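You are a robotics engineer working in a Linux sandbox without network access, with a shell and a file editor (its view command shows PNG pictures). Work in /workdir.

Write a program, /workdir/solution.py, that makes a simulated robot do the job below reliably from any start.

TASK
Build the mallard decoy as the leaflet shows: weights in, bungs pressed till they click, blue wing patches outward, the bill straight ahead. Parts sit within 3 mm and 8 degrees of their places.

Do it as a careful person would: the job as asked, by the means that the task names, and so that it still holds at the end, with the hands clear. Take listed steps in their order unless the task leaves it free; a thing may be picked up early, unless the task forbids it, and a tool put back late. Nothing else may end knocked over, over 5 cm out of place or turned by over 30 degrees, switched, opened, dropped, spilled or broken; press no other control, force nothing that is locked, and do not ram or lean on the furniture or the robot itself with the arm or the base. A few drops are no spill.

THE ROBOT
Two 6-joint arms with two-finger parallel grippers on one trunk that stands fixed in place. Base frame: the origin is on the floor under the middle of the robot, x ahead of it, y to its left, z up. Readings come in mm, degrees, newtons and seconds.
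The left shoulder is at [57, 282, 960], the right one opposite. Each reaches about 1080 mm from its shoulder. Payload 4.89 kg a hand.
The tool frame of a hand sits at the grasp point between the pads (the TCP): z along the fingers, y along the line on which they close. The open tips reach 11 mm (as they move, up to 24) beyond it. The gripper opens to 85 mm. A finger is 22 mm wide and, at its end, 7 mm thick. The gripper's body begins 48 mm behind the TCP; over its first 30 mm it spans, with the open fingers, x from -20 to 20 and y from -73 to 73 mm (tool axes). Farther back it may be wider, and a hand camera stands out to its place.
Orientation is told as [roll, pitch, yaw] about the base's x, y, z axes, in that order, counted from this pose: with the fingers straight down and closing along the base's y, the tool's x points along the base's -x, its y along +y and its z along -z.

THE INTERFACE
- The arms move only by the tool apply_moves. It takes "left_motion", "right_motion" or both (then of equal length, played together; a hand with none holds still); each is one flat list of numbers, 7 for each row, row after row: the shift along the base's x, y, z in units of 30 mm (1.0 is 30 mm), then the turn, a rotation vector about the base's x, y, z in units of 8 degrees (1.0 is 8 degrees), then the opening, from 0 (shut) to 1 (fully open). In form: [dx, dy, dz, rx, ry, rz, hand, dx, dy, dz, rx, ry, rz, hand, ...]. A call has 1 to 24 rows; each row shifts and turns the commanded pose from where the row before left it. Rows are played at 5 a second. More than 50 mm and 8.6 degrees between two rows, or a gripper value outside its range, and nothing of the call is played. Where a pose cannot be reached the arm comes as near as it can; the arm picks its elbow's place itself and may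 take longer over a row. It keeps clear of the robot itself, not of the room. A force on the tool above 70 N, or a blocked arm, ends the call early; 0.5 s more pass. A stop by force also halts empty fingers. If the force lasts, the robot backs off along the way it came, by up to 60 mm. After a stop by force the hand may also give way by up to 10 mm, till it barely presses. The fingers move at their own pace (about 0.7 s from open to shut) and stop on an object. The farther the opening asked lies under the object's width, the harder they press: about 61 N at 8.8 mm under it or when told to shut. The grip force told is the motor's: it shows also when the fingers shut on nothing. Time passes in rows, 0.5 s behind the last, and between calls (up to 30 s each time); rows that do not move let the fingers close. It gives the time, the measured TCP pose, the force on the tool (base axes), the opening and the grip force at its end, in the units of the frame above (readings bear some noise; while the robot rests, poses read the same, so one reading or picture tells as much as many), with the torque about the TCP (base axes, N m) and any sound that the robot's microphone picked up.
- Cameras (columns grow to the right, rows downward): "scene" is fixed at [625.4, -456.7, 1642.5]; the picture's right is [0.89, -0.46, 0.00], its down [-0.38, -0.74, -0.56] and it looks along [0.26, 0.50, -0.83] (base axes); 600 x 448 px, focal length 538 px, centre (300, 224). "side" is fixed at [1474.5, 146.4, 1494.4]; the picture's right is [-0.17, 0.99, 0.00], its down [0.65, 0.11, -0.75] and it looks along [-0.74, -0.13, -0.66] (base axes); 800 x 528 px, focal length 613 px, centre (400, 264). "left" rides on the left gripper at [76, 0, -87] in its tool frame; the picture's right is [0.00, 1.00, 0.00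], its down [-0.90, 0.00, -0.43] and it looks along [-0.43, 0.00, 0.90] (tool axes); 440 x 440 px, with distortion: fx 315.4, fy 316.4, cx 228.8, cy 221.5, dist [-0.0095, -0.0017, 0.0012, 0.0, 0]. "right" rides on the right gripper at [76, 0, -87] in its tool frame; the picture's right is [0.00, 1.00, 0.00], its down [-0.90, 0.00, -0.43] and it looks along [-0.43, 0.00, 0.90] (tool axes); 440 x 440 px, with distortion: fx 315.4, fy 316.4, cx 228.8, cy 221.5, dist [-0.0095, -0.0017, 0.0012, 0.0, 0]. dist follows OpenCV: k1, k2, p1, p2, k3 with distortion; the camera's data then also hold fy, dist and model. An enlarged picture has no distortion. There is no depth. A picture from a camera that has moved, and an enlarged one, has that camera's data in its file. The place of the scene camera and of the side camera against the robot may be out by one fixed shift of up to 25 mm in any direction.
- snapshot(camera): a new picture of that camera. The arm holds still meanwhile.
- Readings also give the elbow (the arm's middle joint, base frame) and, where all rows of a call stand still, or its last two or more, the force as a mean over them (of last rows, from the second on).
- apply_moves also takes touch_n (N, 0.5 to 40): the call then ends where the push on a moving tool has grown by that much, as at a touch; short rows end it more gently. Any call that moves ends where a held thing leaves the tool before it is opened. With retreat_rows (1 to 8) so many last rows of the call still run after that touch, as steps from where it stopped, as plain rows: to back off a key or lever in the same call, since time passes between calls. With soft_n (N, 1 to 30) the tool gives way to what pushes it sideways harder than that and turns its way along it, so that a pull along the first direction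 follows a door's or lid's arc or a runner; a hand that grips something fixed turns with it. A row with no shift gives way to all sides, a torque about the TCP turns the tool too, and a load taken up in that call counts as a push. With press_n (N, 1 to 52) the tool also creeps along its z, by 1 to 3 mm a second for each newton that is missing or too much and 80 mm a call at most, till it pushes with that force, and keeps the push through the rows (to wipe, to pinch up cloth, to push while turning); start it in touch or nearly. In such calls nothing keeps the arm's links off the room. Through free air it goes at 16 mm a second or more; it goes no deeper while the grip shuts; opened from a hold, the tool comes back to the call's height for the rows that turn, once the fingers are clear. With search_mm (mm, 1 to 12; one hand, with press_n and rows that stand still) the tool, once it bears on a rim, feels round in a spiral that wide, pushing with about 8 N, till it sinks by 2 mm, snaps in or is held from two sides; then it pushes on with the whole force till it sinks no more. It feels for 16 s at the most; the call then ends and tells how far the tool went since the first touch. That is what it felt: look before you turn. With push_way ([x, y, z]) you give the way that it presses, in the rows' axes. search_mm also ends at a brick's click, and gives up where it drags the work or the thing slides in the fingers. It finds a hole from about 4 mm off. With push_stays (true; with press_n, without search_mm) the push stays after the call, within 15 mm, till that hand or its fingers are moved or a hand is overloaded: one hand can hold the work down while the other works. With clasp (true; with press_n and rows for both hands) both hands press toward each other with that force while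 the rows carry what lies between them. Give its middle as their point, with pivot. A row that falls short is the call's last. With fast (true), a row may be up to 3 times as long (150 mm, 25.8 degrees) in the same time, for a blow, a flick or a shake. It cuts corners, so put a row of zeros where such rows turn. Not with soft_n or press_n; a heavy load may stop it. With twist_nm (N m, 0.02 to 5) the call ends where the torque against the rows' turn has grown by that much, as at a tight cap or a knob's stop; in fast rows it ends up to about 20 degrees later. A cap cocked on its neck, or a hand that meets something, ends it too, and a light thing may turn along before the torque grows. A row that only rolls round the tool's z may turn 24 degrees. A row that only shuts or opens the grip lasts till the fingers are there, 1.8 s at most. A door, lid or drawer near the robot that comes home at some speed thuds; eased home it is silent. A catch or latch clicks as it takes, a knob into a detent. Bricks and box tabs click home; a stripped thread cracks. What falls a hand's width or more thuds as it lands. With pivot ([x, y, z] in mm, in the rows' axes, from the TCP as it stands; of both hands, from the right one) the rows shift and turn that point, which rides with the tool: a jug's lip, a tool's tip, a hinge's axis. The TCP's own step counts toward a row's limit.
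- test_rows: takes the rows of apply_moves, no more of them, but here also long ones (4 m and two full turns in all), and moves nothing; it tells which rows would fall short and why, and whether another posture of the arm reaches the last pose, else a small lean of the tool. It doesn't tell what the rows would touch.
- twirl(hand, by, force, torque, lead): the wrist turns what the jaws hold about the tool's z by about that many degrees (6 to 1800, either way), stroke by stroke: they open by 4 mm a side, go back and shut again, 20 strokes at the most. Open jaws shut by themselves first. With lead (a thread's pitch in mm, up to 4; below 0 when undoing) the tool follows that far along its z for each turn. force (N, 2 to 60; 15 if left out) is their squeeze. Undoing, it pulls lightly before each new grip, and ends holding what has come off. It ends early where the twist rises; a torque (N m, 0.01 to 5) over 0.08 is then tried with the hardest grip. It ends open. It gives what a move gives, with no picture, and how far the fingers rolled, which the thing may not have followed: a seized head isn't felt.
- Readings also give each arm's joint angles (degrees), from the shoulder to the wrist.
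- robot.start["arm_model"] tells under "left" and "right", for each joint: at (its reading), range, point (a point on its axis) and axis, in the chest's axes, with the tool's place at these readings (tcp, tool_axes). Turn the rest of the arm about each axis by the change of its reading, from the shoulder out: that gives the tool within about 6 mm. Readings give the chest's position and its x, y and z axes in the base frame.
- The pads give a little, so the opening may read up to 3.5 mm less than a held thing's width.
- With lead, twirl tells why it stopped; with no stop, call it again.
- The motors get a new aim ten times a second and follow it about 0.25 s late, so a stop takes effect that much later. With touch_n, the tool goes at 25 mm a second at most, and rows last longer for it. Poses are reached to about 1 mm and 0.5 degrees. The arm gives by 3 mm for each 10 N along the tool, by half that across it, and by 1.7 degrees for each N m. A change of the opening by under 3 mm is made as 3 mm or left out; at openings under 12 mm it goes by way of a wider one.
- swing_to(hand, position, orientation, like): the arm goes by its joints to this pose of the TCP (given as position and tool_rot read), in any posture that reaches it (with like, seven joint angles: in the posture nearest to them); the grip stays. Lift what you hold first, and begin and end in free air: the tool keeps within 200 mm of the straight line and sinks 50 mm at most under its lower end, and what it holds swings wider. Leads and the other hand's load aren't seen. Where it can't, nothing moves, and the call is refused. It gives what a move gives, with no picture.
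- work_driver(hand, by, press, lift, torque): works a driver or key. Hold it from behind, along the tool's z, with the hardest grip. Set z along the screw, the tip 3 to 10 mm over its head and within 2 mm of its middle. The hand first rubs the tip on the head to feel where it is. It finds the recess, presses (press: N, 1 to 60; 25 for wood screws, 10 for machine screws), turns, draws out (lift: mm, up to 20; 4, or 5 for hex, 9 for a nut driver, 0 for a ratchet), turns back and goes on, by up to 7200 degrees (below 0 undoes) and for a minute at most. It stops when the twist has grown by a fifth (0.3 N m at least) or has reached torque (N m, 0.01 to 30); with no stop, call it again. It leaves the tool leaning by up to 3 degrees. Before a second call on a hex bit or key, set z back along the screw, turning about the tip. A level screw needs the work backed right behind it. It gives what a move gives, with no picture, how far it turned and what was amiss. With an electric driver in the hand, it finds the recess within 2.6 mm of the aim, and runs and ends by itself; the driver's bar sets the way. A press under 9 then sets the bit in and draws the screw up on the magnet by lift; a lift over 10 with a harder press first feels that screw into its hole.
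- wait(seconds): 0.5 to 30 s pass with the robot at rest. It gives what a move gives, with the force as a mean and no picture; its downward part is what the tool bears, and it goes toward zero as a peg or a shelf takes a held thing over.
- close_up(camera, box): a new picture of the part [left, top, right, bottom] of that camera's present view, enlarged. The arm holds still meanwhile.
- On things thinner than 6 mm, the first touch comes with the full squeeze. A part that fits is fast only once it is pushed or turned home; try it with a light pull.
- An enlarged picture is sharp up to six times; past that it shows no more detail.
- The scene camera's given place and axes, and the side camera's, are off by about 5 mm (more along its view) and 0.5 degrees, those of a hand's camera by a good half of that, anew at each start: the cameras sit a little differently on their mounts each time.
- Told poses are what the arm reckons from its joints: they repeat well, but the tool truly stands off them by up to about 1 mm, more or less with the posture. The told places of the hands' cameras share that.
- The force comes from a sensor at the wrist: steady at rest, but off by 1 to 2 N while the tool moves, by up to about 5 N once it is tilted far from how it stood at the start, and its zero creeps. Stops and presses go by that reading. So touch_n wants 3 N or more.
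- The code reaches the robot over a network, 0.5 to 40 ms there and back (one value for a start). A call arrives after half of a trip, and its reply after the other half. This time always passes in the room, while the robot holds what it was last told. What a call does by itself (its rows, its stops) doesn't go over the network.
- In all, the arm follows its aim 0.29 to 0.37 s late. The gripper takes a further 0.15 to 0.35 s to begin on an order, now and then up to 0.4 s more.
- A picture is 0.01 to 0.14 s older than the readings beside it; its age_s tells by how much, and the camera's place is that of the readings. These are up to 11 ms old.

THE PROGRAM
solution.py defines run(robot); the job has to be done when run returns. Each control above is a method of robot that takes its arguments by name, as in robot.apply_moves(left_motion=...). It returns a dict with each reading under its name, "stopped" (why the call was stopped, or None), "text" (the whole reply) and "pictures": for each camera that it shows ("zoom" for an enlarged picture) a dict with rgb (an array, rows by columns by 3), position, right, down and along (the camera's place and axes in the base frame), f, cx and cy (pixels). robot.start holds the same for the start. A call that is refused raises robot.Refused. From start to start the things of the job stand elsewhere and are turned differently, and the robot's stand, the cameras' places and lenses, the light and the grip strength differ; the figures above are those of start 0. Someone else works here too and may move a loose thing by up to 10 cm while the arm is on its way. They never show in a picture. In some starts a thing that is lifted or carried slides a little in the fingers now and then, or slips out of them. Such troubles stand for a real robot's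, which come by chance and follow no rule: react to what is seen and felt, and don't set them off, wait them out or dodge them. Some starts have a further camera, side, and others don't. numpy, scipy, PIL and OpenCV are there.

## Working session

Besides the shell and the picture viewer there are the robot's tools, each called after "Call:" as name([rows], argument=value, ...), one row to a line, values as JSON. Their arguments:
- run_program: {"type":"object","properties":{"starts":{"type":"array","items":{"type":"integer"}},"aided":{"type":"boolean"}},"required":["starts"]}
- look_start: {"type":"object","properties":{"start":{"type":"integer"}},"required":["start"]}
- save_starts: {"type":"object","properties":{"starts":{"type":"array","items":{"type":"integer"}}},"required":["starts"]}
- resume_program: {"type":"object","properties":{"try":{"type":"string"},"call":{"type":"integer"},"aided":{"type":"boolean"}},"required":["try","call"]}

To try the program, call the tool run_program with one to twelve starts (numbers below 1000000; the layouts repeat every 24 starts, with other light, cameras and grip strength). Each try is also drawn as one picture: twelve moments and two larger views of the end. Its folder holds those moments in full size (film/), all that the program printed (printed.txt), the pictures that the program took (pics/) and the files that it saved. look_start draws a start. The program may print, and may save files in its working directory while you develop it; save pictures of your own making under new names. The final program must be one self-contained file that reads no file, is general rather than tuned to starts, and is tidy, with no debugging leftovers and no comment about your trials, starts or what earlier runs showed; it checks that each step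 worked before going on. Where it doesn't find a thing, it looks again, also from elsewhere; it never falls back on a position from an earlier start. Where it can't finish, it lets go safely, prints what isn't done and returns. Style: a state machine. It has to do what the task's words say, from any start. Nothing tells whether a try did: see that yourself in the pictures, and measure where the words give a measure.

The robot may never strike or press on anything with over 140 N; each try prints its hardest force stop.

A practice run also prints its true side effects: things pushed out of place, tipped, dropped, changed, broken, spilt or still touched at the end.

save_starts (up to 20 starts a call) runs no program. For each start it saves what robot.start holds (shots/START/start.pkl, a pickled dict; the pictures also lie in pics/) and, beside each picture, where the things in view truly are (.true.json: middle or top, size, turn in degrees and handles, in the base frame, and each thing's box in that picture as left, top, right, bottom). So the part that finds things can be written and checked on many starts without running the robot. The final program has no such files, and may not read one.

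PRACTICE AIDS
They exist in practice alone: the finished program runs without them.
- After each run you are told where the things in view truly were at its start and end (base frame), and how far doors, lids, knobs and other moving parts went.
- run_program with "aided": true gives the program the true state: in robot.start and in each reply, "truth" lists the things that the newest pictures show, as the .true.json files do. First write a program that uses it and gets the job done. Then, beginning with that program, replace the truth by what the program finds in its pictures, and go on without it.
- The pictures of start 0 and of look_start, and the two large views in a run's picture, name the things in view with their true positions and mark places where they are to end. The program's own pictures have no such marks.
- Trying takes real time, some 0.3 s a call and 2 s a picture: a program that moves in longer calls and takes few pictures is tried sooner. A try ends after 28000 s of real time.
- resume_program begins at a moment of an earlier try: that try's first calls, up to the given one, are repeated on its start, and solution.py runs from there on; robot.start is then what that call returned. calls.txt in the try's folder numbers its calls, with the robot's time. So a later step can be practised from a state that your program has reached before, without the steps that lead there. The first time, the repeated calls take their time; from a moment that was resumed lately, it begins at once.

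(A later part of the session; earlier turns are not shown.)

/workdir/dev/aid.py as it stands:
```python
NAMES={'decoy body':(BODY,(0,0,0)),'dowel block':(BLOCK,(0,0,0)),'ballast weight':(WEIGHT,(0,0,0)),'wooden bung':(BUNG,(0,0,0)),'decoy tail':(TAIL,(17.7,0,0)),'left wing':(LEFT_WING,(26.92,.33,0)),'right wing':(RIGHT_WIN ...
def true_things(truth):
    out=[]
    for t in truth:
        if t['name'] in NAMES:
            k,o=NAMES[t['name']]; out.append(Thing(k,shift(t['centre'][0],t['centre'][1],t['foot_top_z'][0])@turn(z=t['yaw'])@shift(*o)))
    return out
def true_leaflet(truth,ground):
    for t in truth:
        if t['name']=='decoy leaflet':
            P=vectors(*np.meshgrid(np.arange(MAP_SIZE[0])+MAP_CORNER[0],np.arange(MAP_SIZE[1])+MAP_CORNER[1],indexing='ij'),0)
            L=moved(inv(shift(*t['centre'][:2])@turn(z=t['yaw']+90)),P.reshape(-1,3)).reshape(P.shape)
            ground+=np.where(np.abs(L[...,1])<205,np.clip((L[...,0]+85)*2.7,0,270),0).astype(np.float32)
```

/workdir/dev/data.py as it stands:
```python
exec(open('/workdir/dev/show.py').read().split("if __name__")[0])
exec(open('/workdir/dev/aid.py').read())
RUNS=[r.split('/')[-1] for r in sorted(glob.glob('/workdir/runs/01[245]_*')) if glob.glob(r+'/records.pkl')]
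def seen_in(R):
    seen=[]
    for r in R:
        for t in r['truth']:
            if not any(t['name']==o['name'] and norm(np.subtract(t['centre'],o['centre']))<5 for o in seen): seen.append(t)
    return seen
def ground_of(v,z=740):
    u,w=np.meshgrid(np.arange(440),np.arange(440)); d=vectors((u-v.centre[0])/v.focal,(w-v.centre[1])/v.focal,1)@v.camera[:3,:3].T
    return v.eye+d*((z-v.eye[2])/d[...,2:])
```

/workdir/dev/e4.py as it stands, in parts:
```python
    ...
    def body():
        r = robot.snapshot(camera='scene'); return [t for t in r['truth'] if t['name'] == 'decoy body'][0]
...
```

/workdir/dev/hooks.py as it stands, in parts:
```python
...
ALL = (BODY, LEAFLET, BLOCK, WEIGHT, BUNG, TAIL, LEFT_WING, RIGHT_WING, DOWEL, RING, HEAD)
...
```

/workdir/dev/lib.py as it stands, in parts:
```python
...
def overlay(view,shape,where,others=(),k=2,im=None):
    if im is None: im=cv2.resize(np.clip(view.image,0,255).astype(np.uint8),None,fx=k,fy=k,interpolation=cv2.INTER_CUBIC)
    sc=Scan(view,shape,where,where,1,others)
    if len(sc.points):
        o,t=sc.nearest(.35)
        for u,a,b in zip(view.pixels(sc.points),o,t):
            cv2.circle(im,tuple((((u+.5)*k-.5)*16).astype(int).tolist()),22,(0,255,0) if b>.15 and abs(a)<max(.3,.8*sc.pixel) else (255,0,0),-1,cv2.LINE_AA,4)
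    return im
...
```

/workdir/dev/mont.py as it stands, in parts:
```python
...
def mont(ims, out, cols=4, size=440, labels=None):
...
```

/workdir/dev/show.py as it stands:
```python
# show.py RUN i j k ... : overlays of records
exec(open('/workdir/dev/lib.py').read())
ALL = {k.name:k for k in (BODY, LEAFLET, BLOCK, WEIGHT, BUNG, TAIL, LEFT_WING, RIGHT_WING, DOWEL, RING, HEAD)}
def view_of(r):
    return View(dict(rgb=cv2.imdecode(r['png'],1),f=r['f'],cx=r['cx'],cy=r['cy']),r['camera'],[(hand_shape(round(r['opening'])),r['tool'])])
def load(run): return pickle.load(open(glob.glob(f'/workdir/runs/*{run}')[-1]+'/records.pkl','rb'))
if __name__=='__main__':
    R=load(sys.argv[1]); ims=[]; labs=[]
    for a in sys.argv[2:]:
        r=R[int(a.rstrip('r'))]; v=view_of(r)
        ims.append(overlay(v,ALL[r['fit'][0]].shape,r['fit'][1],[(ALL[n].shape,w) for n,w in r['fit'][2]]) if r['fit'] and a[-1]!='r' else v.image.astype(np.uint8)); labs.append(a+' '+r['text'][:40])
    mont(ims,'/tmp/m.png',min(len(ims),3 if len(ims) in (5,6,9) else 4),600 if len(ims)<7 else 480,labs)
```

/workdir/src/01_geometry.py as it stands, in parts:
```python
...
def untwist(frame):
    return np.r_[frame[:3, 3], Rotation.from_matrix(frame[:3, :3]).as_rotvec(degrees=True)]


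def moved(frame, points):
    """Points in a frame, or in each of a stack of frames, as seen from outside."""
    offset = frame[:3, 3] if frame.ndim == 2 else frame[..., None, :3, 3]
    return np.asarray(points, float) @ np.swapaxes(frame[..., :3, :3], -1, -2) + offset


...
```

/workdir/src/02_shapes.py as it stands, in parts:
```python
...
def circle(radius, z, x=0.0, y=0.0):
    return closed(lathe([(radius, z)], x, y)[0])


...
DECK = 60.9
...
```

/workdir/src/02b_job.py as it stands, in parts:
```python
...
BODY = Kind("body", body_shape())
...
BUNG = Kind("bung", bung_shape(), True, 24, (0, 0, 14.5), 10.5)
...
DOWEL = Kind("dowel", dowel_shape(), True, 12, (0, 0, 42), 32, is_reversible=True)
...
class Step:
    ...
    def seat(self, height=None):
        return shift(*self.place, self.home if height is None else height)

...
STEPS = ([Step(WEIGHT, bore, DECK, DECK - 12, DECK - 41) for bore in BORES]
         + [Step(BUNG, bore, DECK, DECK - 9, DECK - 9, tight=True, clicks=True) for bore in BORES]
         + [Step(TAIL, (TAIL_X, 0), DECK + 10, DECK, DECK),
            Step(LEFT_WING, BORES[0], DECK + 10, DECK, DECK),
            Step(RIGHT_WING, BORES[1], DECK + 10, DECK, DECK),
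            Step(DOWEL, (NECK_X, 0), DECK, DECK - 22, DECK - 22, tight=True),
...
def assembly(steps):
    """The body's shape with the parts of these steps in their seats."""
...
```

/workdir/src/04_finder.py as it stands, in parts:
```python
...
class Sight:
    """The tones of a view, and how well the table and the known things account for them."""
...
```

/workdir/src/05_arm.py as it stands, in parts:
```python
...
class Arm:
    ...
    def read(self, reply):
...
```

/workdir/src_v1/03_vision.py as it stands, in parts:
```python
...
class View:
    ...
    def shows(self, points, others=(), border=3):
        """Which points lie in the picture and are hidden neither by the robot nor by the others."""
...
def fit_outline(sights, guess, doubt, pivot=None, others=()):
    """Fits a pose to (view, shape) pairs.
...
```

View /tmp/m.png

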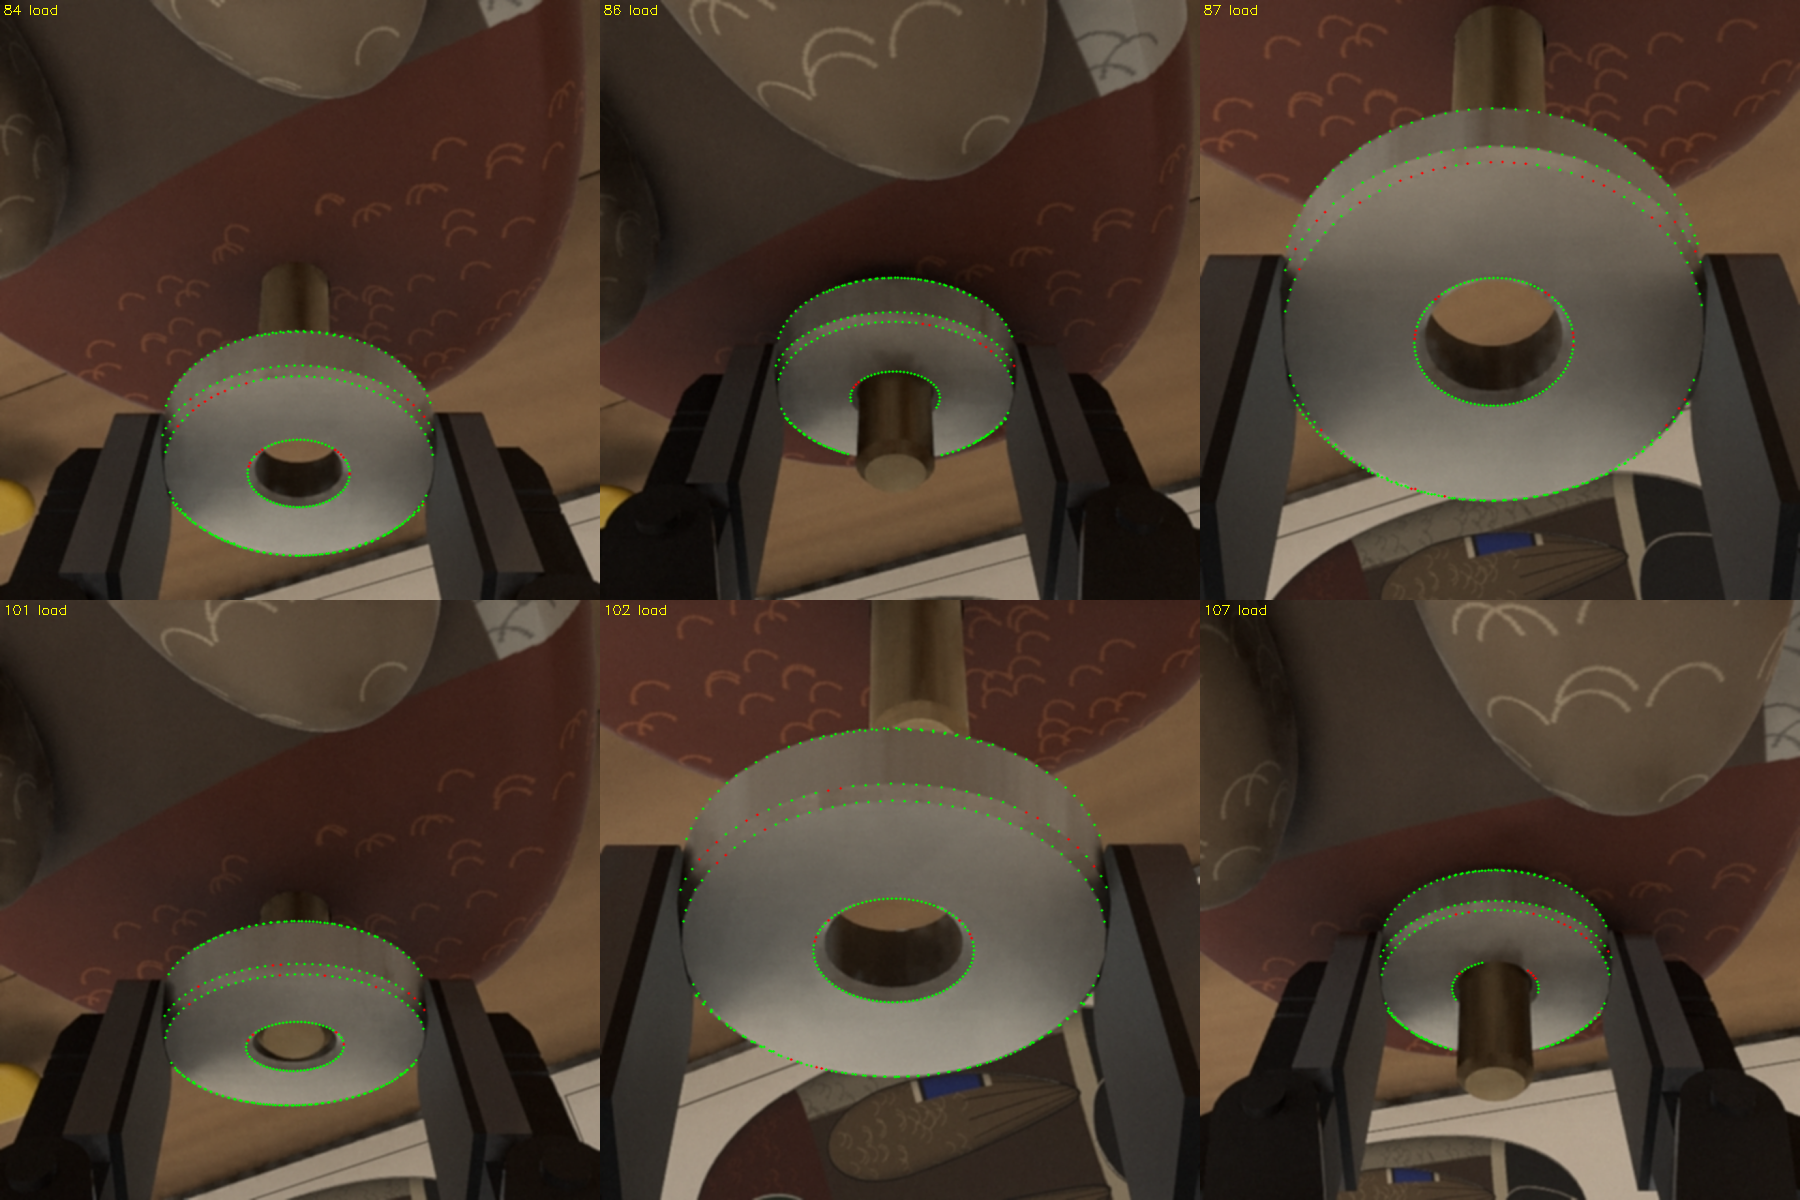

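```bash
cd /workdir && cat > /tmp/d1.py <<'E'
exec(open('/workdir/dev/data.py').read())
import re
for run in sorted(glob.glob('/workdir/runs/01[678]_*')):
    R=pickle.load(open(run+'/records.pkl','rb')); out=[]
    L=open(run+('/log.txt' if glob.glob(run+'/log.txt') else '/printed.txt')).read().split('\n'); st=None
    for l in L:
        if l.startswith('=='): st=l.split()[1:3]
        m=re.match(r'\s+#(\d+) body (\S+): (\S+)',l)
        if m and st in (['ALIGN','ring'],['CHECK','dowel']):
            r=R[int(m[1])]; v=view_of(r); body=r['fit'][1]; others=[(ALL[n].shape,w) for n,w in r['fit'][2]]
            others=[o for o in others if o[0] is not DOWEL.shape]+[(BODY.shape,body)]
            g=body@STEPS[7].seat()
            f=fit_outline([(v,DOWEL.shape)],g,(1.5,1.5,0.01,0,0,0),body@STEPS[7].seat(DECK),others)
            t=[t for t in r['truth'] if t['name']=='neck dowel']
            out.append(f"{st[0][0]}{m[1]} s{m[3]} d{f.support:.2f}/{f.count} {untwist(inv(g)@f.pose)[:2]} t{t[0]['tilt'] if t else ''}")
    print(run.split('/')[-1],' | '.join(out))
E
OMP_NUM_THREADS=1 python3 /tmp/d1.py; python3 - <<'E'
exec(open('/workdir/dev/data.py').read())
R=load('018_start11'); ims=[]
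for i in (79,83,85,100):
    r=R[i]; v=view_of(r); print(r['text'])
    ims.append(overlay(v,assembly((STEPS[2],STEPS[3],STEPS[7])) if r['fit'][0]=='body' else ALL[r['fit'][0]].shape,r['fit'][1],[(ALL[n].shape,w) for n,w in r['fit'][2]]))
mont(ims,'/tmp/m.png',2,800,['a']*4)
E
```

```text
016_start3 C75 s0.90 d0.36/111 [-1.82 -0.22] t1 | C78 s0.87 d0.78/111 [ 0.34 -0.53] t1 | A83 s0.84 d0.85/72 [ 0.37 -0.52] t1 | A85 s0.78 d0.84/19 [ 0.29 -0.19] t1
017_start0 C96 s0.99 d0.87/109 [-0.15 -0.33] t1 | A101 s0.83 d0.85/26 [-0.08 -0.24] t1 | A103 s0.82 d0.00/0 [0. 0.] t1
017_start1 C81 s0.94 d0.38/109 [-2.  -1.1] t2 | C84 s0.86 d0.81/111 [ 0.47 -0.29] t1 | A89 s0.77 d0.86/21 [ 0.32 -0.15] t1 | A91 s0.76 d0.00/0 [0. 0.] t1
017_start2 C78 s0.77 d0.83/111 [1.66 0.79] t3 | C81 s0.75 d0.84/110 [-0.26 -0.36] t0 | A86 s0.90 d0.90/72 [-0.21 -0.16] t0 | A88 s0.92 d1.00/20 [-0.71 -0.12] t0
017_start4 C75 s0.80 d0.74/109 [0.62 1.07] t2 | A101 s0.71 d0.77/52 [0.73 1.33] t2 | A103 s0.72 d0.50/4 [ 0.29 -0.  ] t2
017_start5 C80 s0.83 d0.80/109 [-0.03  0.66] t1 | A85 s0.84 d1.00/5 [0.45 0.9 ] t1 | A87 s0.93 d0.00/0 [-0. -0.] t1
017_start6 
018_start10 C100 s0.95 d0.87/110 [-0.22 -0.1 ] t0 | A105 s0.93 d0.81/70 [-0.16 -0.09] t0 | A107 s0.87 d1.00/6 [-0.03  0.14] t0
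018_start11 C75 s0.83 d0.37/110 [-1.28  0.55] t2 | C78 s0.83 d0.82/110 [-1.19  0.51] t2 | A83 s0.67 d0.87/70 [-0.92  0.2 ] t2 | A85 s0.84 d1.00/12 [-0.45  0.16] t2 | A92 s0.27 d0.34/70 [-0.02  0.04] t3 | A98 s0.64 d0.83/70 [-1.16  0.22] t3 | A100 s0.80 d1.00/14 [-0.48  0.16] t3 | A104 s0.64 d0.90/31 [-0.23 -0.14] t1 | A106 s0.73 d1.00/14 [-0.51  0.04] t1
018_start12 C76 s0.92 d0.83/111 [0.03 1.11] t1 | A97 s0.78 d0.94/72 [-0.44  0.38] t1 | A99 s0.70 d0.70/91 [-0.02  0.12] t1
018_start13 C75 s0.92 d0.83/110 [-1.14  1.27] t2 | C78 s0.86 d0.87/111 [0.54 0.15] t0 | A83 s0.87 d0.96/72 [ 0.51 -0.16] t0 | A85 s0.73 d1.00/22 [ 0.29 -0.61] t0
018_start14 C94 s0.99 d0.83/108 [-0.37  0.08] t0 | A99 s0.94 d0.85/33 [0.05 0.05] t0 | A101 s0.95 d0.00/0 [-0.  0.] t0
018_start15 C90 s0.95 d0.86/108 [-0.33  0.01] t1 | A95 s0.84 d0.93/27 [-0.02 -0.07] t1 | A97 s0.81 d0.00/0 [0. 0.] t1
018_start16 C85 s0.87 d0.88/110 [0.04 0.41] t0 | A90 s0.91 d0.93/71 [-0.03  0.07] t0 | A92 s0.83 d1.00/21 [-0.44 -0.11] t0
018_start17 
018_start6 C138 s0.88 d0.84/110 [-0.38 -0.93] t179 | A143 s0.72 d0.71/31 [-0.14 -0.48] t179 | A145 s0.80 d0.00/0 [0. 0.] t179
018_start7 C87 s0.91 d0.85/110 [0.55 0.52] t1 | A92 s0.82 d0.88/43 [0.7 0.6] t1 | A94 s0.82 d0.00/0 [0. 0.] t1
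018_start8 C78 s0.96 d0.85/111 [-0.17 -0.43] t0 | A83 s0.92 d0.79/24 [-0.13 -0.39] t0 | A85 s0.97 d0.00/0 [ 0. -0.] t0
018_start9 C75 s0.92 d0.86/111 [-0.17 -0.38] t0 | A80 s0.90 d0.79/53 [-0.14 -0.38] t0 | A82 s0.85 d1.00/4 [-0.1  0. ] t0
seated: 0.85 n 110 [-0.35  0.29  0.02 -0.26 -1.09  0.  ]
body 4: 0.67 n 221 [ 0.23  0.19 -0.84  0.   -0.   -0.24] z 739.0
body 1: 0.84 n 129 [ 0.12 -0.14  0.21 -0.   -0.    0.19] z 739.2
body 1: 0.80 n 128 [-0.13 -0.17 -0.12 -0.    0.    0.12] z 739.3
```

View /tmp/m.png

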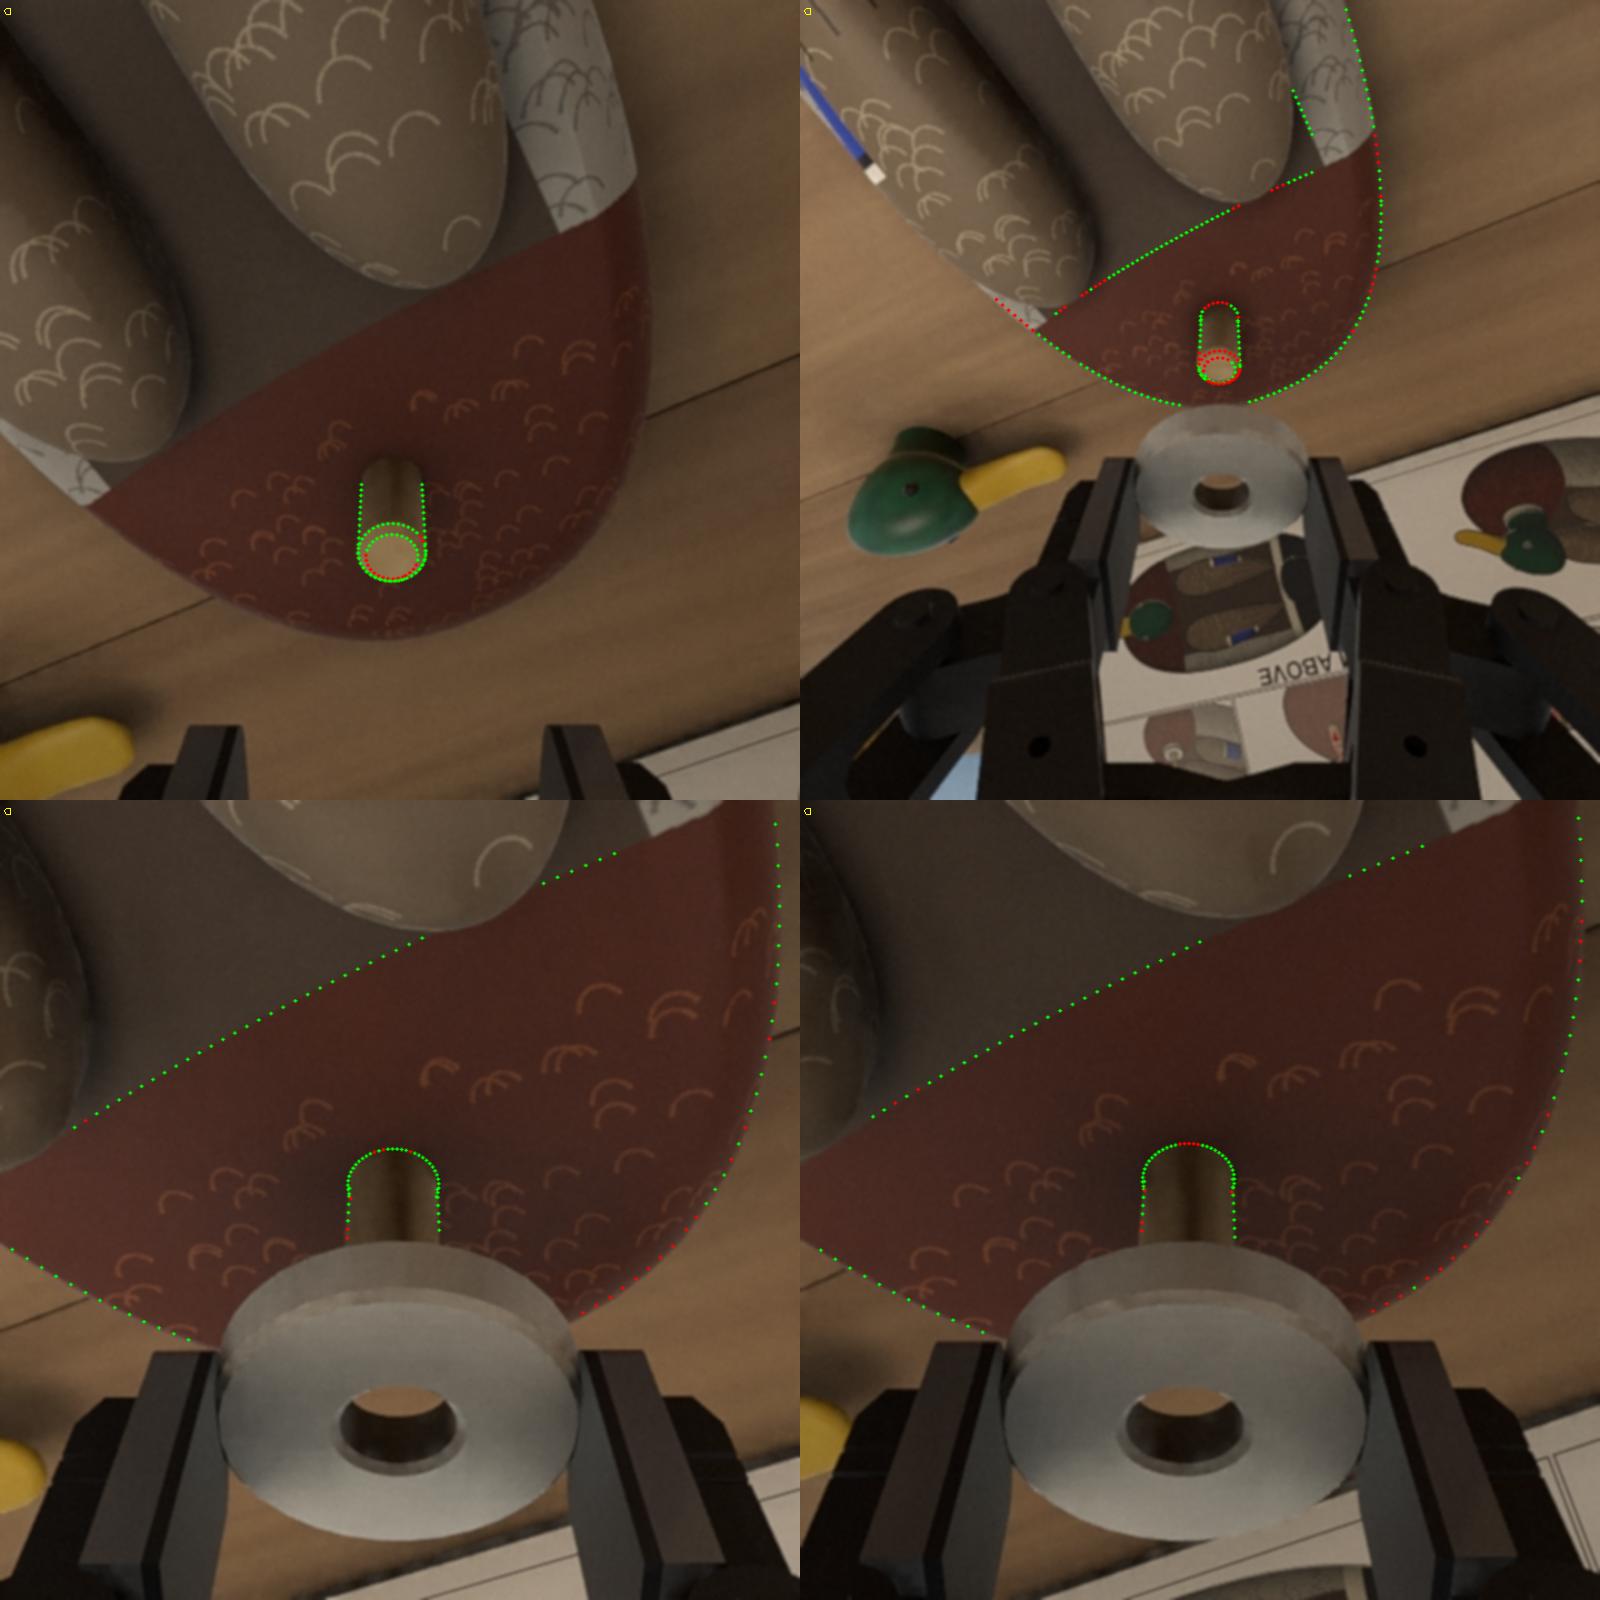

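```bash
cd /workdir && python3 - <<'E'
exec(open('/workdir/dev/data.py').read())
ims=[];labs=[]
for run,idx in (('018_start17',(1,2,3)),('017_start0',(1,2,3))):
    R=load(run)
    for i in idx: ims.append(np.clip(view_of(R[i]).image,0,255).astype(np.uint8)); labs.append(f'{run} {i}')
mont(ims,'/tmp/m.png',3,640,labs)
E
cat /tmp/t2.py; grep -h 'found bung' runs/01[678]*/log.txt runs/01[67]*/printed.txt | awk '{print $4}' | sort -n | tr '\n' ' '
```

```text
exec(open('/workdir/dev/data.py').read())
VERBOSE=len(sys.argv)>2
for run in (RUNS[int(sys.argv[1])::2] if len(sys.argv[1])==1 else [sys.argv[1]]):
    R=load(run); S=[r for r in R if r['text'].startswith('survey')][:6]
    seen=seen_in(S); T=true_things(seen); V=[view_of(r) for r in S]
    t=[t for t in seen if 'leaf' in t['name']][0]; T.append(Thing(LEAFLET,shift(*t['centre'][:2],740)@turn(z=t['yaw']+90)))
    t0=time.time(); w=World(); ok=take_stock(w,V,False); out=[f'{run} {ok} {time.time()-t0:.1f}s z{w.table-740:.1f}']
    for th in w.things():
        k=th.kind; tt=min([t for t in T if t.kind is k],key=lambda t:norm(t.middle()-th.middle()))
        a=(heading(th.pose)-heading(tt.pose)+180)%360-180; a=0 if k.is_round else (a+45)%90-45 if k is BLOCK else a
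        out.append(f'{k.name[:5]} {norm((tt.middle()-th.middle())[:2]):.1f}'+('' if k.is_round else f'/{a:.0f}'))
    print(' | '.join(out),flush=True)
0.30 0.31 0.31 0.31 0.32 0.32 0.32 0.32 0.33 0.33 0.33 0.33 0.34 0.34 0.34 0.35 0.36 0.36 0.36 0.38 0.39 0.40 0.42 0.54 0.74 0.77 0.78 0.82 0.84 0.84 0.84 0.85 0.86 0.87 0.89 0.92 0.92 0.93 0.93 0.93 0.93 0.94 0.94 0.94 0.94 0.94 0.94 0.94 0.94 0.95 0.95 0.95 0.95 0.95 0.95 0.96 0.96 0.96 0.96 0.96 0.96 0.96 0.96 0.96 0.97 0.97 0.97 0.97 0.97 0.97 
```

View /tmp/m.png

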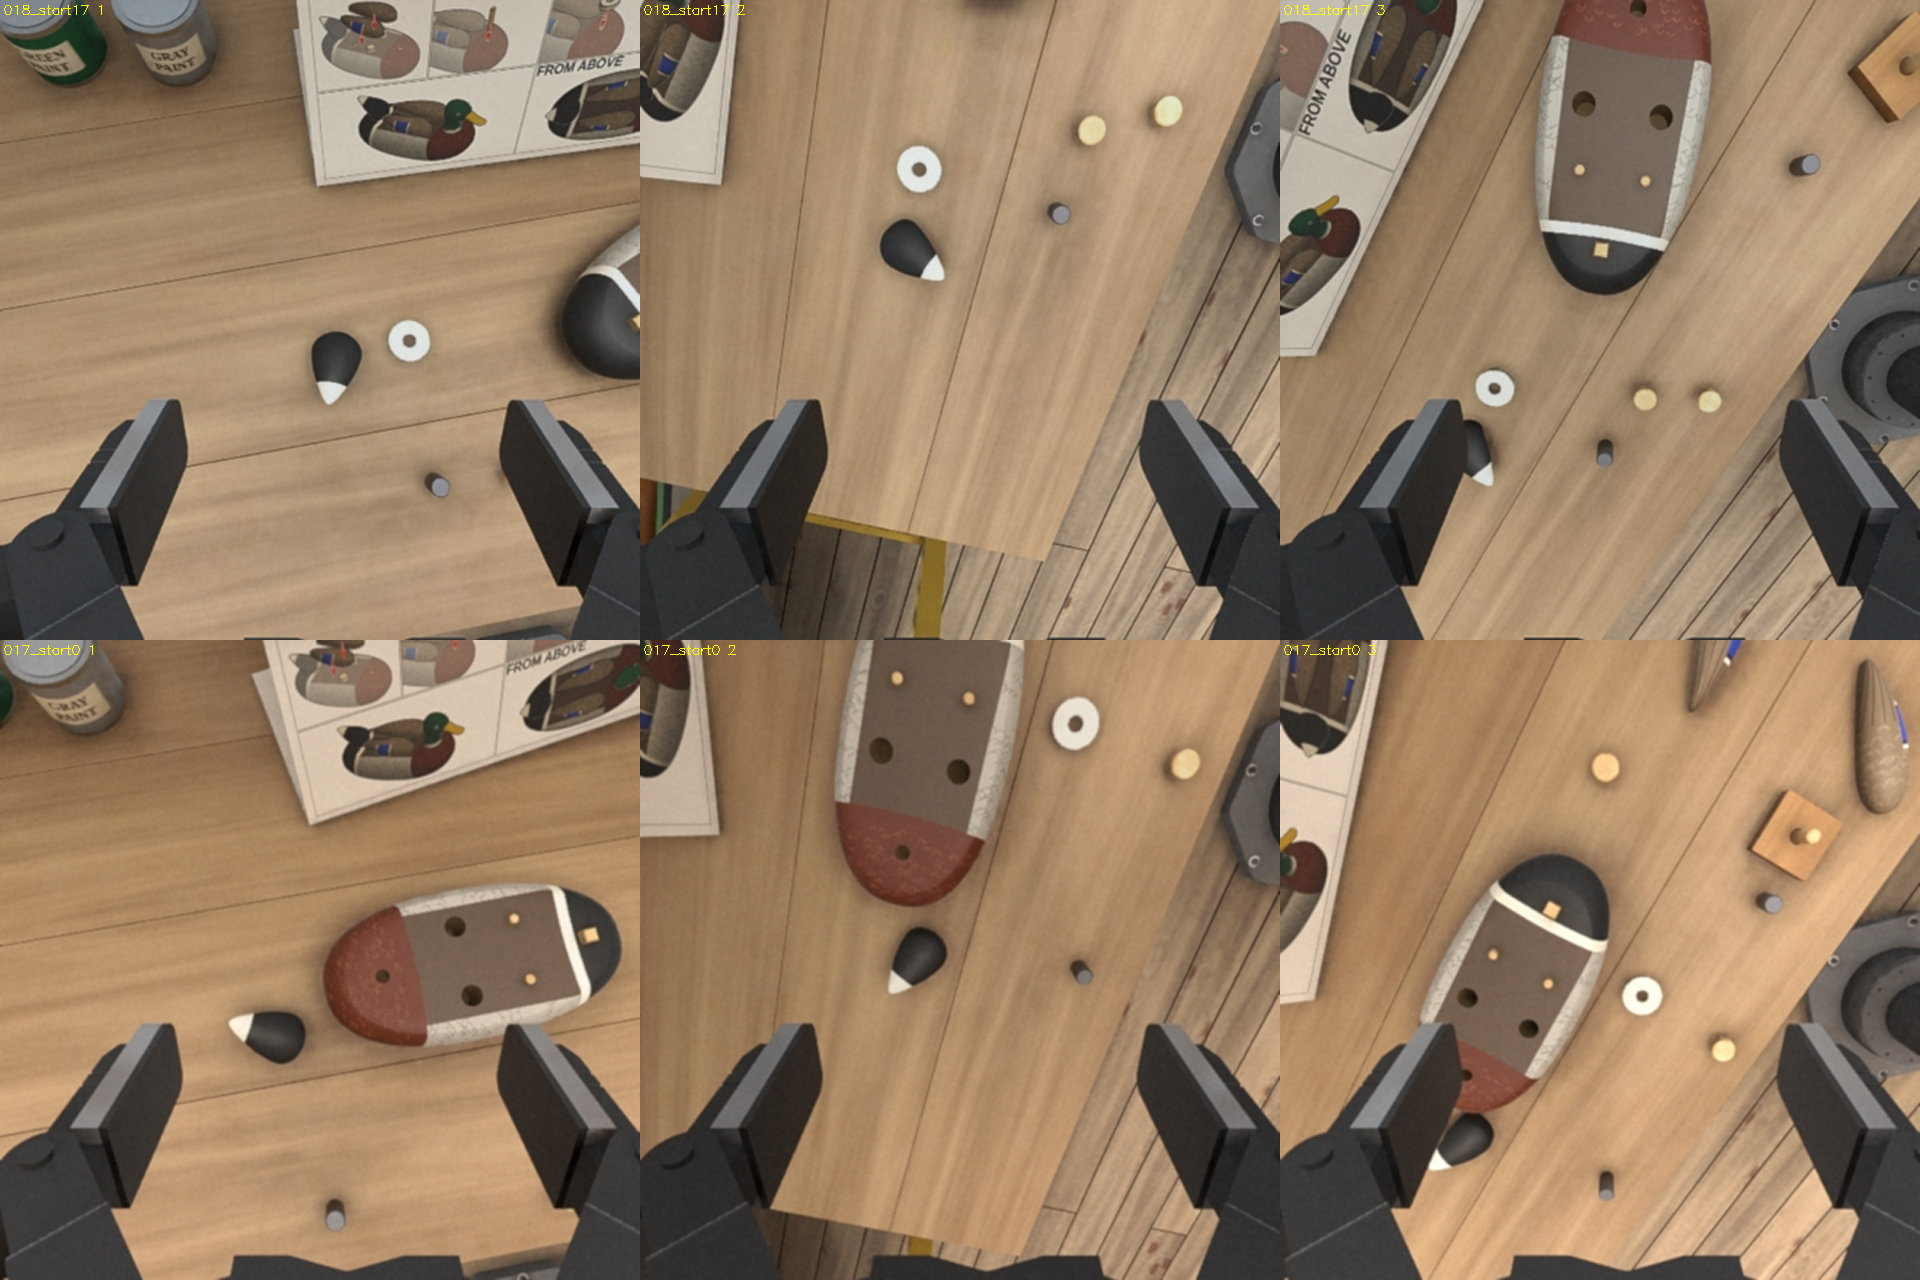

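```bash
cd /workdir && sed -i 's#^RUNS=.*#RUNS=[r.split("/")[-1] for r in sorted(glob.glob("/workdir/runs/0*_*")) if glob.glob(r+"/records.pkl") and r.split("/")[-1][:3] not in ("013",)]#' dev/data.py && cat > /tmp/b1.py <<'E'
exec(open('/workdir/dev/data.py').read())
rows=[]
for run in RUNS:
    R=load(run); S=[r for r in R if r['text'].startswith('survey')][:6 if run<'016' else 8]
    for r in S:
        v=view_of(r); T=[t for t in true_things(r['truth']) if t.kind is BUNG]
        if not T: continue
        s=Sight(v,740)
        for t in T:
            p=moved(t.pose,np.r_[circle(3,19),circle(6,19)])
            if v.shows(p).all():
                rgb=np.median(v.read(v.image,p[None])[0],0); tone=np.median(v.read(s.tone,p[None])[0],0)
                tb=np.median(v.read(v.image,moved(t.pose,circle(40,0))[None])[0],0)
                rows.append((rgb[0],run,rgb,tone,tb))
rows.sort(key=lambda r:r[0])
for r in rows[::8]+rows[-25:]: print(r[1],r[2].round(),r[3].round(2),r[4].round())
E
OMP_NUM_THREADS=1 python3 /tmp/b1.py
```

```text
018_start8 [170. 144. 108.] [-0.03 -0.06  0.41] [110.  89.  70.]
015_start32 [182. 150. 109.] [-0.03 -0.05  0.4 ] [123.  96.  73.]
015_start31 [191. 155. 107.] [-0.   -0.08  0.27] [142. 114.  85.]
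018_start8 [194. 164. 124.] [-0.03 -0.05  0.41] [126. 102.  80.]
018_start6 [196. 174. 127.] [-0.02 -0.06  0.37] [131. 113.  88.]
017_start6 [199. 175. 126.] [-0.   -0.09  0.32] [139. 120.  95.]
015_start34 [200. 170. 124.] [-0.01 -0.05  0.31] [144. 121.  93.]
015_start35 [201. 166. 119.] [ 0.   -0.08  0.29] [150. 125.  97.]
014_start2 [203. 174. 127.] [-0.02 -0.04  0.35] [143. 120.  91.]
017_start5 [204. 173. 123.] [-0.02 -0.06  0.38] [140. 114.  85.]
018_start11 [204. 162. 109.] [-0.01 -0.08  0.3 ] [150. 118.  85.]
018_start12 [206. 176. 122.] [-0.   -0.09  0.28] [146. 124.  95.]
012_start5 [208. 175. 123.] [ 0.   -0.07  0.3 ] [147. 123.  93.]
012_start14 [210. 181. 131.] [-0.01 -0.06  0.32] [144. 122.  93.]
014_start2 [213. 182. 135.] [-0.02 -0.03  0.36] [150. 126.  96.]
016_start3 [214. 179. 126.] [ 0.01 -0.08  0.3 ] [154. 130.  99.]
017_start4 [215. 184. 139.] [-0.01 -0.05  0.29] [154. 130. 103.]
017_start6 [216. 191. 138.] [-0.   -0.08  0.32] [151. 131. 103.]
012_start5 [219. 184. 131.] [ 0.   -0.08  0.29] [155. 130.  99.]
015_start40 [220. 183. 135.] [ 0.01 -0.08  0.28] [161. 135. 108.]
012_start5 [221. 186. 133.] [ 0.01 -0.08  0.27] [159. 133. 103.]
018_start14 [223. 220. 180.] [-0.13  0.01  0.3 ] [174. 150. 119.]
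017_start1 [225. 191. 140.] [-0.   -0.07  0.31] [161. 136. 106.]
018_start12 [227. 197. 141.] [-0.02 -0.05  0.35] [159. 134. 100.]
014_start3 [229. 191. 134.] [-0.   -0.09  0.33] [161. 134. 101.]
018_start15 [231. 192. 131.] [-0.   -0.08  0.26] [171. 141. 104.]
018_start15 [235. 214. 155.] [-0.02 -0.07  0.27] [178. 157. 122.]
015_start43 [238. 210. 159.] [-0.06 -0.03  0.3 ] [181. 151. 118.]
014_start0 [244. 200. 139.] [-0.03 -0.05  0.28] [184. 147. 107.]
012_start4 [249. 217. 163.] [-0.01 -0.07  0.33] [170. 147. 119.]
012_start14 [254. 225. 171.] [-0.07 -0.04  0.33] [185. 152. 120.]
015_start30 [254. 221. 160.] [-0.09 -0.01  0.33] [190. 151. 111.]
018_start14 [249. 221. 169.] [-0.07 -0.03  0.34] [179. 147. 115.]
012_start4 [249. 217. 163.] [-0.01 -0.07  0.33] [170. 147. 119.]
015_start37 [249. 214. 156.] [-0.03 -0.05  0.34] [173. 143. 108.]
018_start17 [251. 248. 210.] [-0.17  0.05  0.28] [218. 182. 145.]
018_start17 [251. 242. 192.] [-0.14  0.    0.26] [217. 180. 143.]
014_start0 [251. 216. 154.] [-0.03 -0.05  0.27] [194. 161. 122.]
018_start14 [252. 235. 188.] [-0.12  0.01  0.32] [197. 161. 127.]
014_start0 [252. 220. 160.] [-0.08 -0.04  0.29] [196. 157. 118.]
015_start30 [254. 232. 171.] [-0.13 -0.02  0.29] [207. 166. 125.]
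012_start14 [254. 225. 171.] [-0.07 -0.04  0.33] [185. 152. 120.]
017_start0 [254. 237. 173.] [-0.15 -0.03  0.26] [214. 169. 126.]
012_start14 [254. 227. 174.] [-0.07 -0.04  0.32] [188. 156. 125.]
014_start3 [254. 220. 159.] [-0.03 -0.04  0.36] [176. 147. 111.]
012_start9 [254. 215. 157.] [-0.04 -0.07  0.31] [183. 148. 117.]
018_start14 [254. 235. 181.] [-0.11 -0.03  0.32] [196. 162. 127.]
018_start9 [254. 211. 154.] [-0.02 -0.07  0.32] [180. 145. 114.]
012_start9 [254. 225. 167.] [-0.08 -0.06  0.32] [189. 152. 119.]
015_start30 [254. 221. 160.] [-0.09 -0.01  0.33] [190. 151. 111.]
017_start0 [254. 208. 145.] [-0.02 -0.06  0.27] [194. 156. 117.]
018_start9 [254. 219. 162.] [-0.05 -0.07  0.3 ] [189. 152. 121.]
015_start30 [254. 224. 162.] [-0.1  -0.02  0.31] [193. 153. 111.]
018_start14 [255. 233. 181.] [-0.09 -0.03  0.33] [191. 158. 127.]
015_start30 [255. 232. 169.] [-0.12 -0.04  0.26] [207. 166. 127.]
014_start0 [255. 241. 186.] [-0.14  0.    0.27] [214. 175. 135.]
017_start0 [255. 251. 196.] [-0.17  0.    0.26] [221. 182. 142.]
```

```bash
cd /workdir && for s in 6 15; do grep -B8 -m1 -E '^== SURVEY weight.*call (7|8|9|1[0-9])[0-9] ' runs/018_start$s/log.txt | cut -c1-200 | tail -9; echo; done; grep -h 'bore:' runs/01[678]*/log.txt runs/01[67]*/printed.txt | awk '{print $2}' | sort -n | tr '\n' ' '; echo; for s in 7 10 16; do grep -B3 -A14 -m1 '^== EXAMINE tail' runs/018_start$s/log.txt | cut -c1-200 | grep -v 'examine [wc]'; echo; done; grep -E 'examined|found head|TRUTH head|^== (EXAM|SURV)|examine close' runs/018_start12/log.txt | cut -c1-160; python3 - <<'E'
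exec(open('/workdir/dev/data.py').read())
out=set()
for run in RUNS:
    for t in seen_in(load(run)[:8]):
        if t['name'] not in NAMES and 'leaf' not in t['name']: out.add((t['name'],round(t['centre'][0]),round(t['centre'][1]),str(t.get('size'))))
print(sorted(out))
E
```

```text
    over: [  -0.05   -0.41    3.09   -0.2    -0.14 -150.21]
    seat: None height -12.78 want -12.0 F [-0.2 -1.7  2.4]
    load 0.5: 0.97 n 73 [-0.02 -0.02 -0.03  0.03 -0.36 -0.02]
    #40 load
    seated at [  -0.58   -0.11  -12.84   -0.74   -0.5  -150.19]
== CHECK weight   [call 112 t 236.9 cpu 44]
    #41 body 1.5: 0.86 n 408 [ 0.37 -0.01  0.11 -0.   -0.    0.02] z 739.9
    #42 seated: 0.32 n 79 [-0.03  0.15 28.36 -0.14  0.03  0.  ]
== SURVEY weight   [call 113 t 236.9 cpu 44]

    over: [ -0.03  -0.34   3.28   0.17   0.03 -75.2 ]
    seat: None height -14.72 want -12.0 F [ 1.1  0.5 -0.3]
    load 0.5: 0.97 n 74 [ 0.01  0.    0.05  0.01  0.22 -0.01]
    #23 load
    seated at [  0.44  -0.09 -14.4    0.31   0.24 -75.24]
== CHECK weight   [call 70 t 128.0 cpu 19]
    #24 body 1.5: 0.91 n 269 [-0.11  0.03  0.08 -0.   -0.   -0.04] z 740.7
    #25 seated: 0.16 n 79 [-0.09  0.27 27.   -0.19 -0.08  0.  ]
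== SURVEY weight   [call 71 t 128.0 cpu 20]

-0.37 -0.34 -0.32 -0.31 0.03 0.03 0.04 0.05 0.05 0.05 0.05 0.07 0.08 0.09 0.09 0.10 0.11 0.12 0.12 0.13 0.13 0.13 0.14 0.15 0.15 0.16 0.16 0.16 0.16 0.17 0.17 0.17 0.17 0.18 0.18 0.19 0.20 0.21 0.22 0.23 
== FETCH tail   [call 138 t 249.6 cpu 29]
    #47 fetch: 0.11 n 204 [ 0.85 -2.48 -0.11  0.    0.    2.62]
== PLAN tail   [call 140 t 254.8 cpu 29]
== EXAMINE tail   [call 140 t 254.8 cpu 29]
    look around [np.float64(15.0), np.float64(14.1)]
    examined: 0.83 n 208 at [989.91  94.46 755.71] tilt 1
    TRUTH tail d1 t0/1
== PLAN tail   [call 153 t 283.6 cpu 32]
    plan left Errand.SEAT cost 16.4 part [1000.04   79.95  740.29   -0.65    0.06  -54.58] grip [  -8.55    0.45   27.31   36.93   -3.32 -163.05]
== FETCH tail   [call 153 t 283.6 cpu 32]
    #54 fetch: 0.97 n 199 [ 0.13  0.3  -0.44  0.01  0.04  0.17]
== GRASP tail   [call 158 t 302.9 cpu 32]

== FETCH tail   [call 114 t 216.0 cpu 28]
    #41 fetch: 0.00 n 215 [-0.67  0.53 -0.04 -0.   -0.   -0.18]
== PLAN tail   [call 117 t 226.1 cpu 28]
== EXAMINE tail   [call 117 t 226.1 cpu 28]
    look around [np.float64(7.0), np.float64(27.3)]
    examined: 0.00
== SURVEY tail   [call 127 t 239.9 cpu 30]
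    #48 survey
    #49 survey
    #50 survey
    #51 survey
    #52 survey

== FETCH tail   [call 128 t 251.8 cpu 31]
    #45 fetch: 0.06 n 169 [ 0.4   0.71 -0.02 -0.    0.   -0.32]
== PLAN tail   [call 132 t 266.0 cpu 32]
== EXAMINE tail   [call 132 t 266.0 cpu 32]
    look around [np.float64(6.7), np.float64(6.5)]
    examined: 0.81 n 190 at [660.51   7.38 755.24] tilt 1
    TRUTH tail d2 t0/1
== PLAN tail   [call 141 t 278.7 cpu 34]
    plan right Errand.SEAT cost 4.8 part [664.75  24.77 740.05   1.15  -0.43  75.79] grip [ 2.9   0.01 24.35  0.   30.    0.  ]
== FETCH tail   [call 141 t 278.7 cpu 34]
    #52 fetch: 0.95 n 169 [-0.32  0.21 -0.29 -0.03  0.15 -0.19]
== GRASP tail   [call 144 t 289.1 cpu 34]

== SURVEY weight   [call 16 t 13.1 cpu 5]
    found head q 0.86 s 12774 at [ 987.28 -152.15  772.33] tilt 0 True
== SURVEY ring   [call 205 t 399.1 cpu 43]
== EXAMINE ring   [call 225 t 442.2 cpu 48]
    #89 examine close
    #91 examine close
    #93 examine close
    examined: 0.71 n 940 at [927.4  155.07 818.02] tilt 39
== SURVEY head   [call 262 t 531.9 cpu 60]
    found head q 0.86 s 10066 at [ 995.32 -134.44  767.95] tilt 18 True
== EXAMINE head   [call 282 t 577.0 cpu 66]
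    #113 examine close
    #115 examine close
    #117 examine close
    examined: 0.20
== SURVEY head   [call 295 t 606.2 cpu 68]
    found head q 0.87 s 14707 at [ 995.71 -134.79  768.23] tilt 17 True
== EXAMINE head   [call 314 t 643.5 cpu 74]
    #127 examine close
    #129 examine close
    #131 examine close
    examined: 0.23
== SURVEY head   [call 327 t 673.0 cpu 76]
    found head q 0.87 s 10691 at [ 995.9  -134.46  767.88] tilt 17 True
== EXAMINE head   [call 346 t 712.7 cpu 81]
    #141 examine close
    #143 examine close
    #145 examine close
    examined: 0.78 n 659 at [ 996.96 -133.71  767.  ] tilt 18
    TRUTH head d0 t18/18
[('gray paint can', 1240, 430, '[84.0, 84.0, 75.0]')]
```

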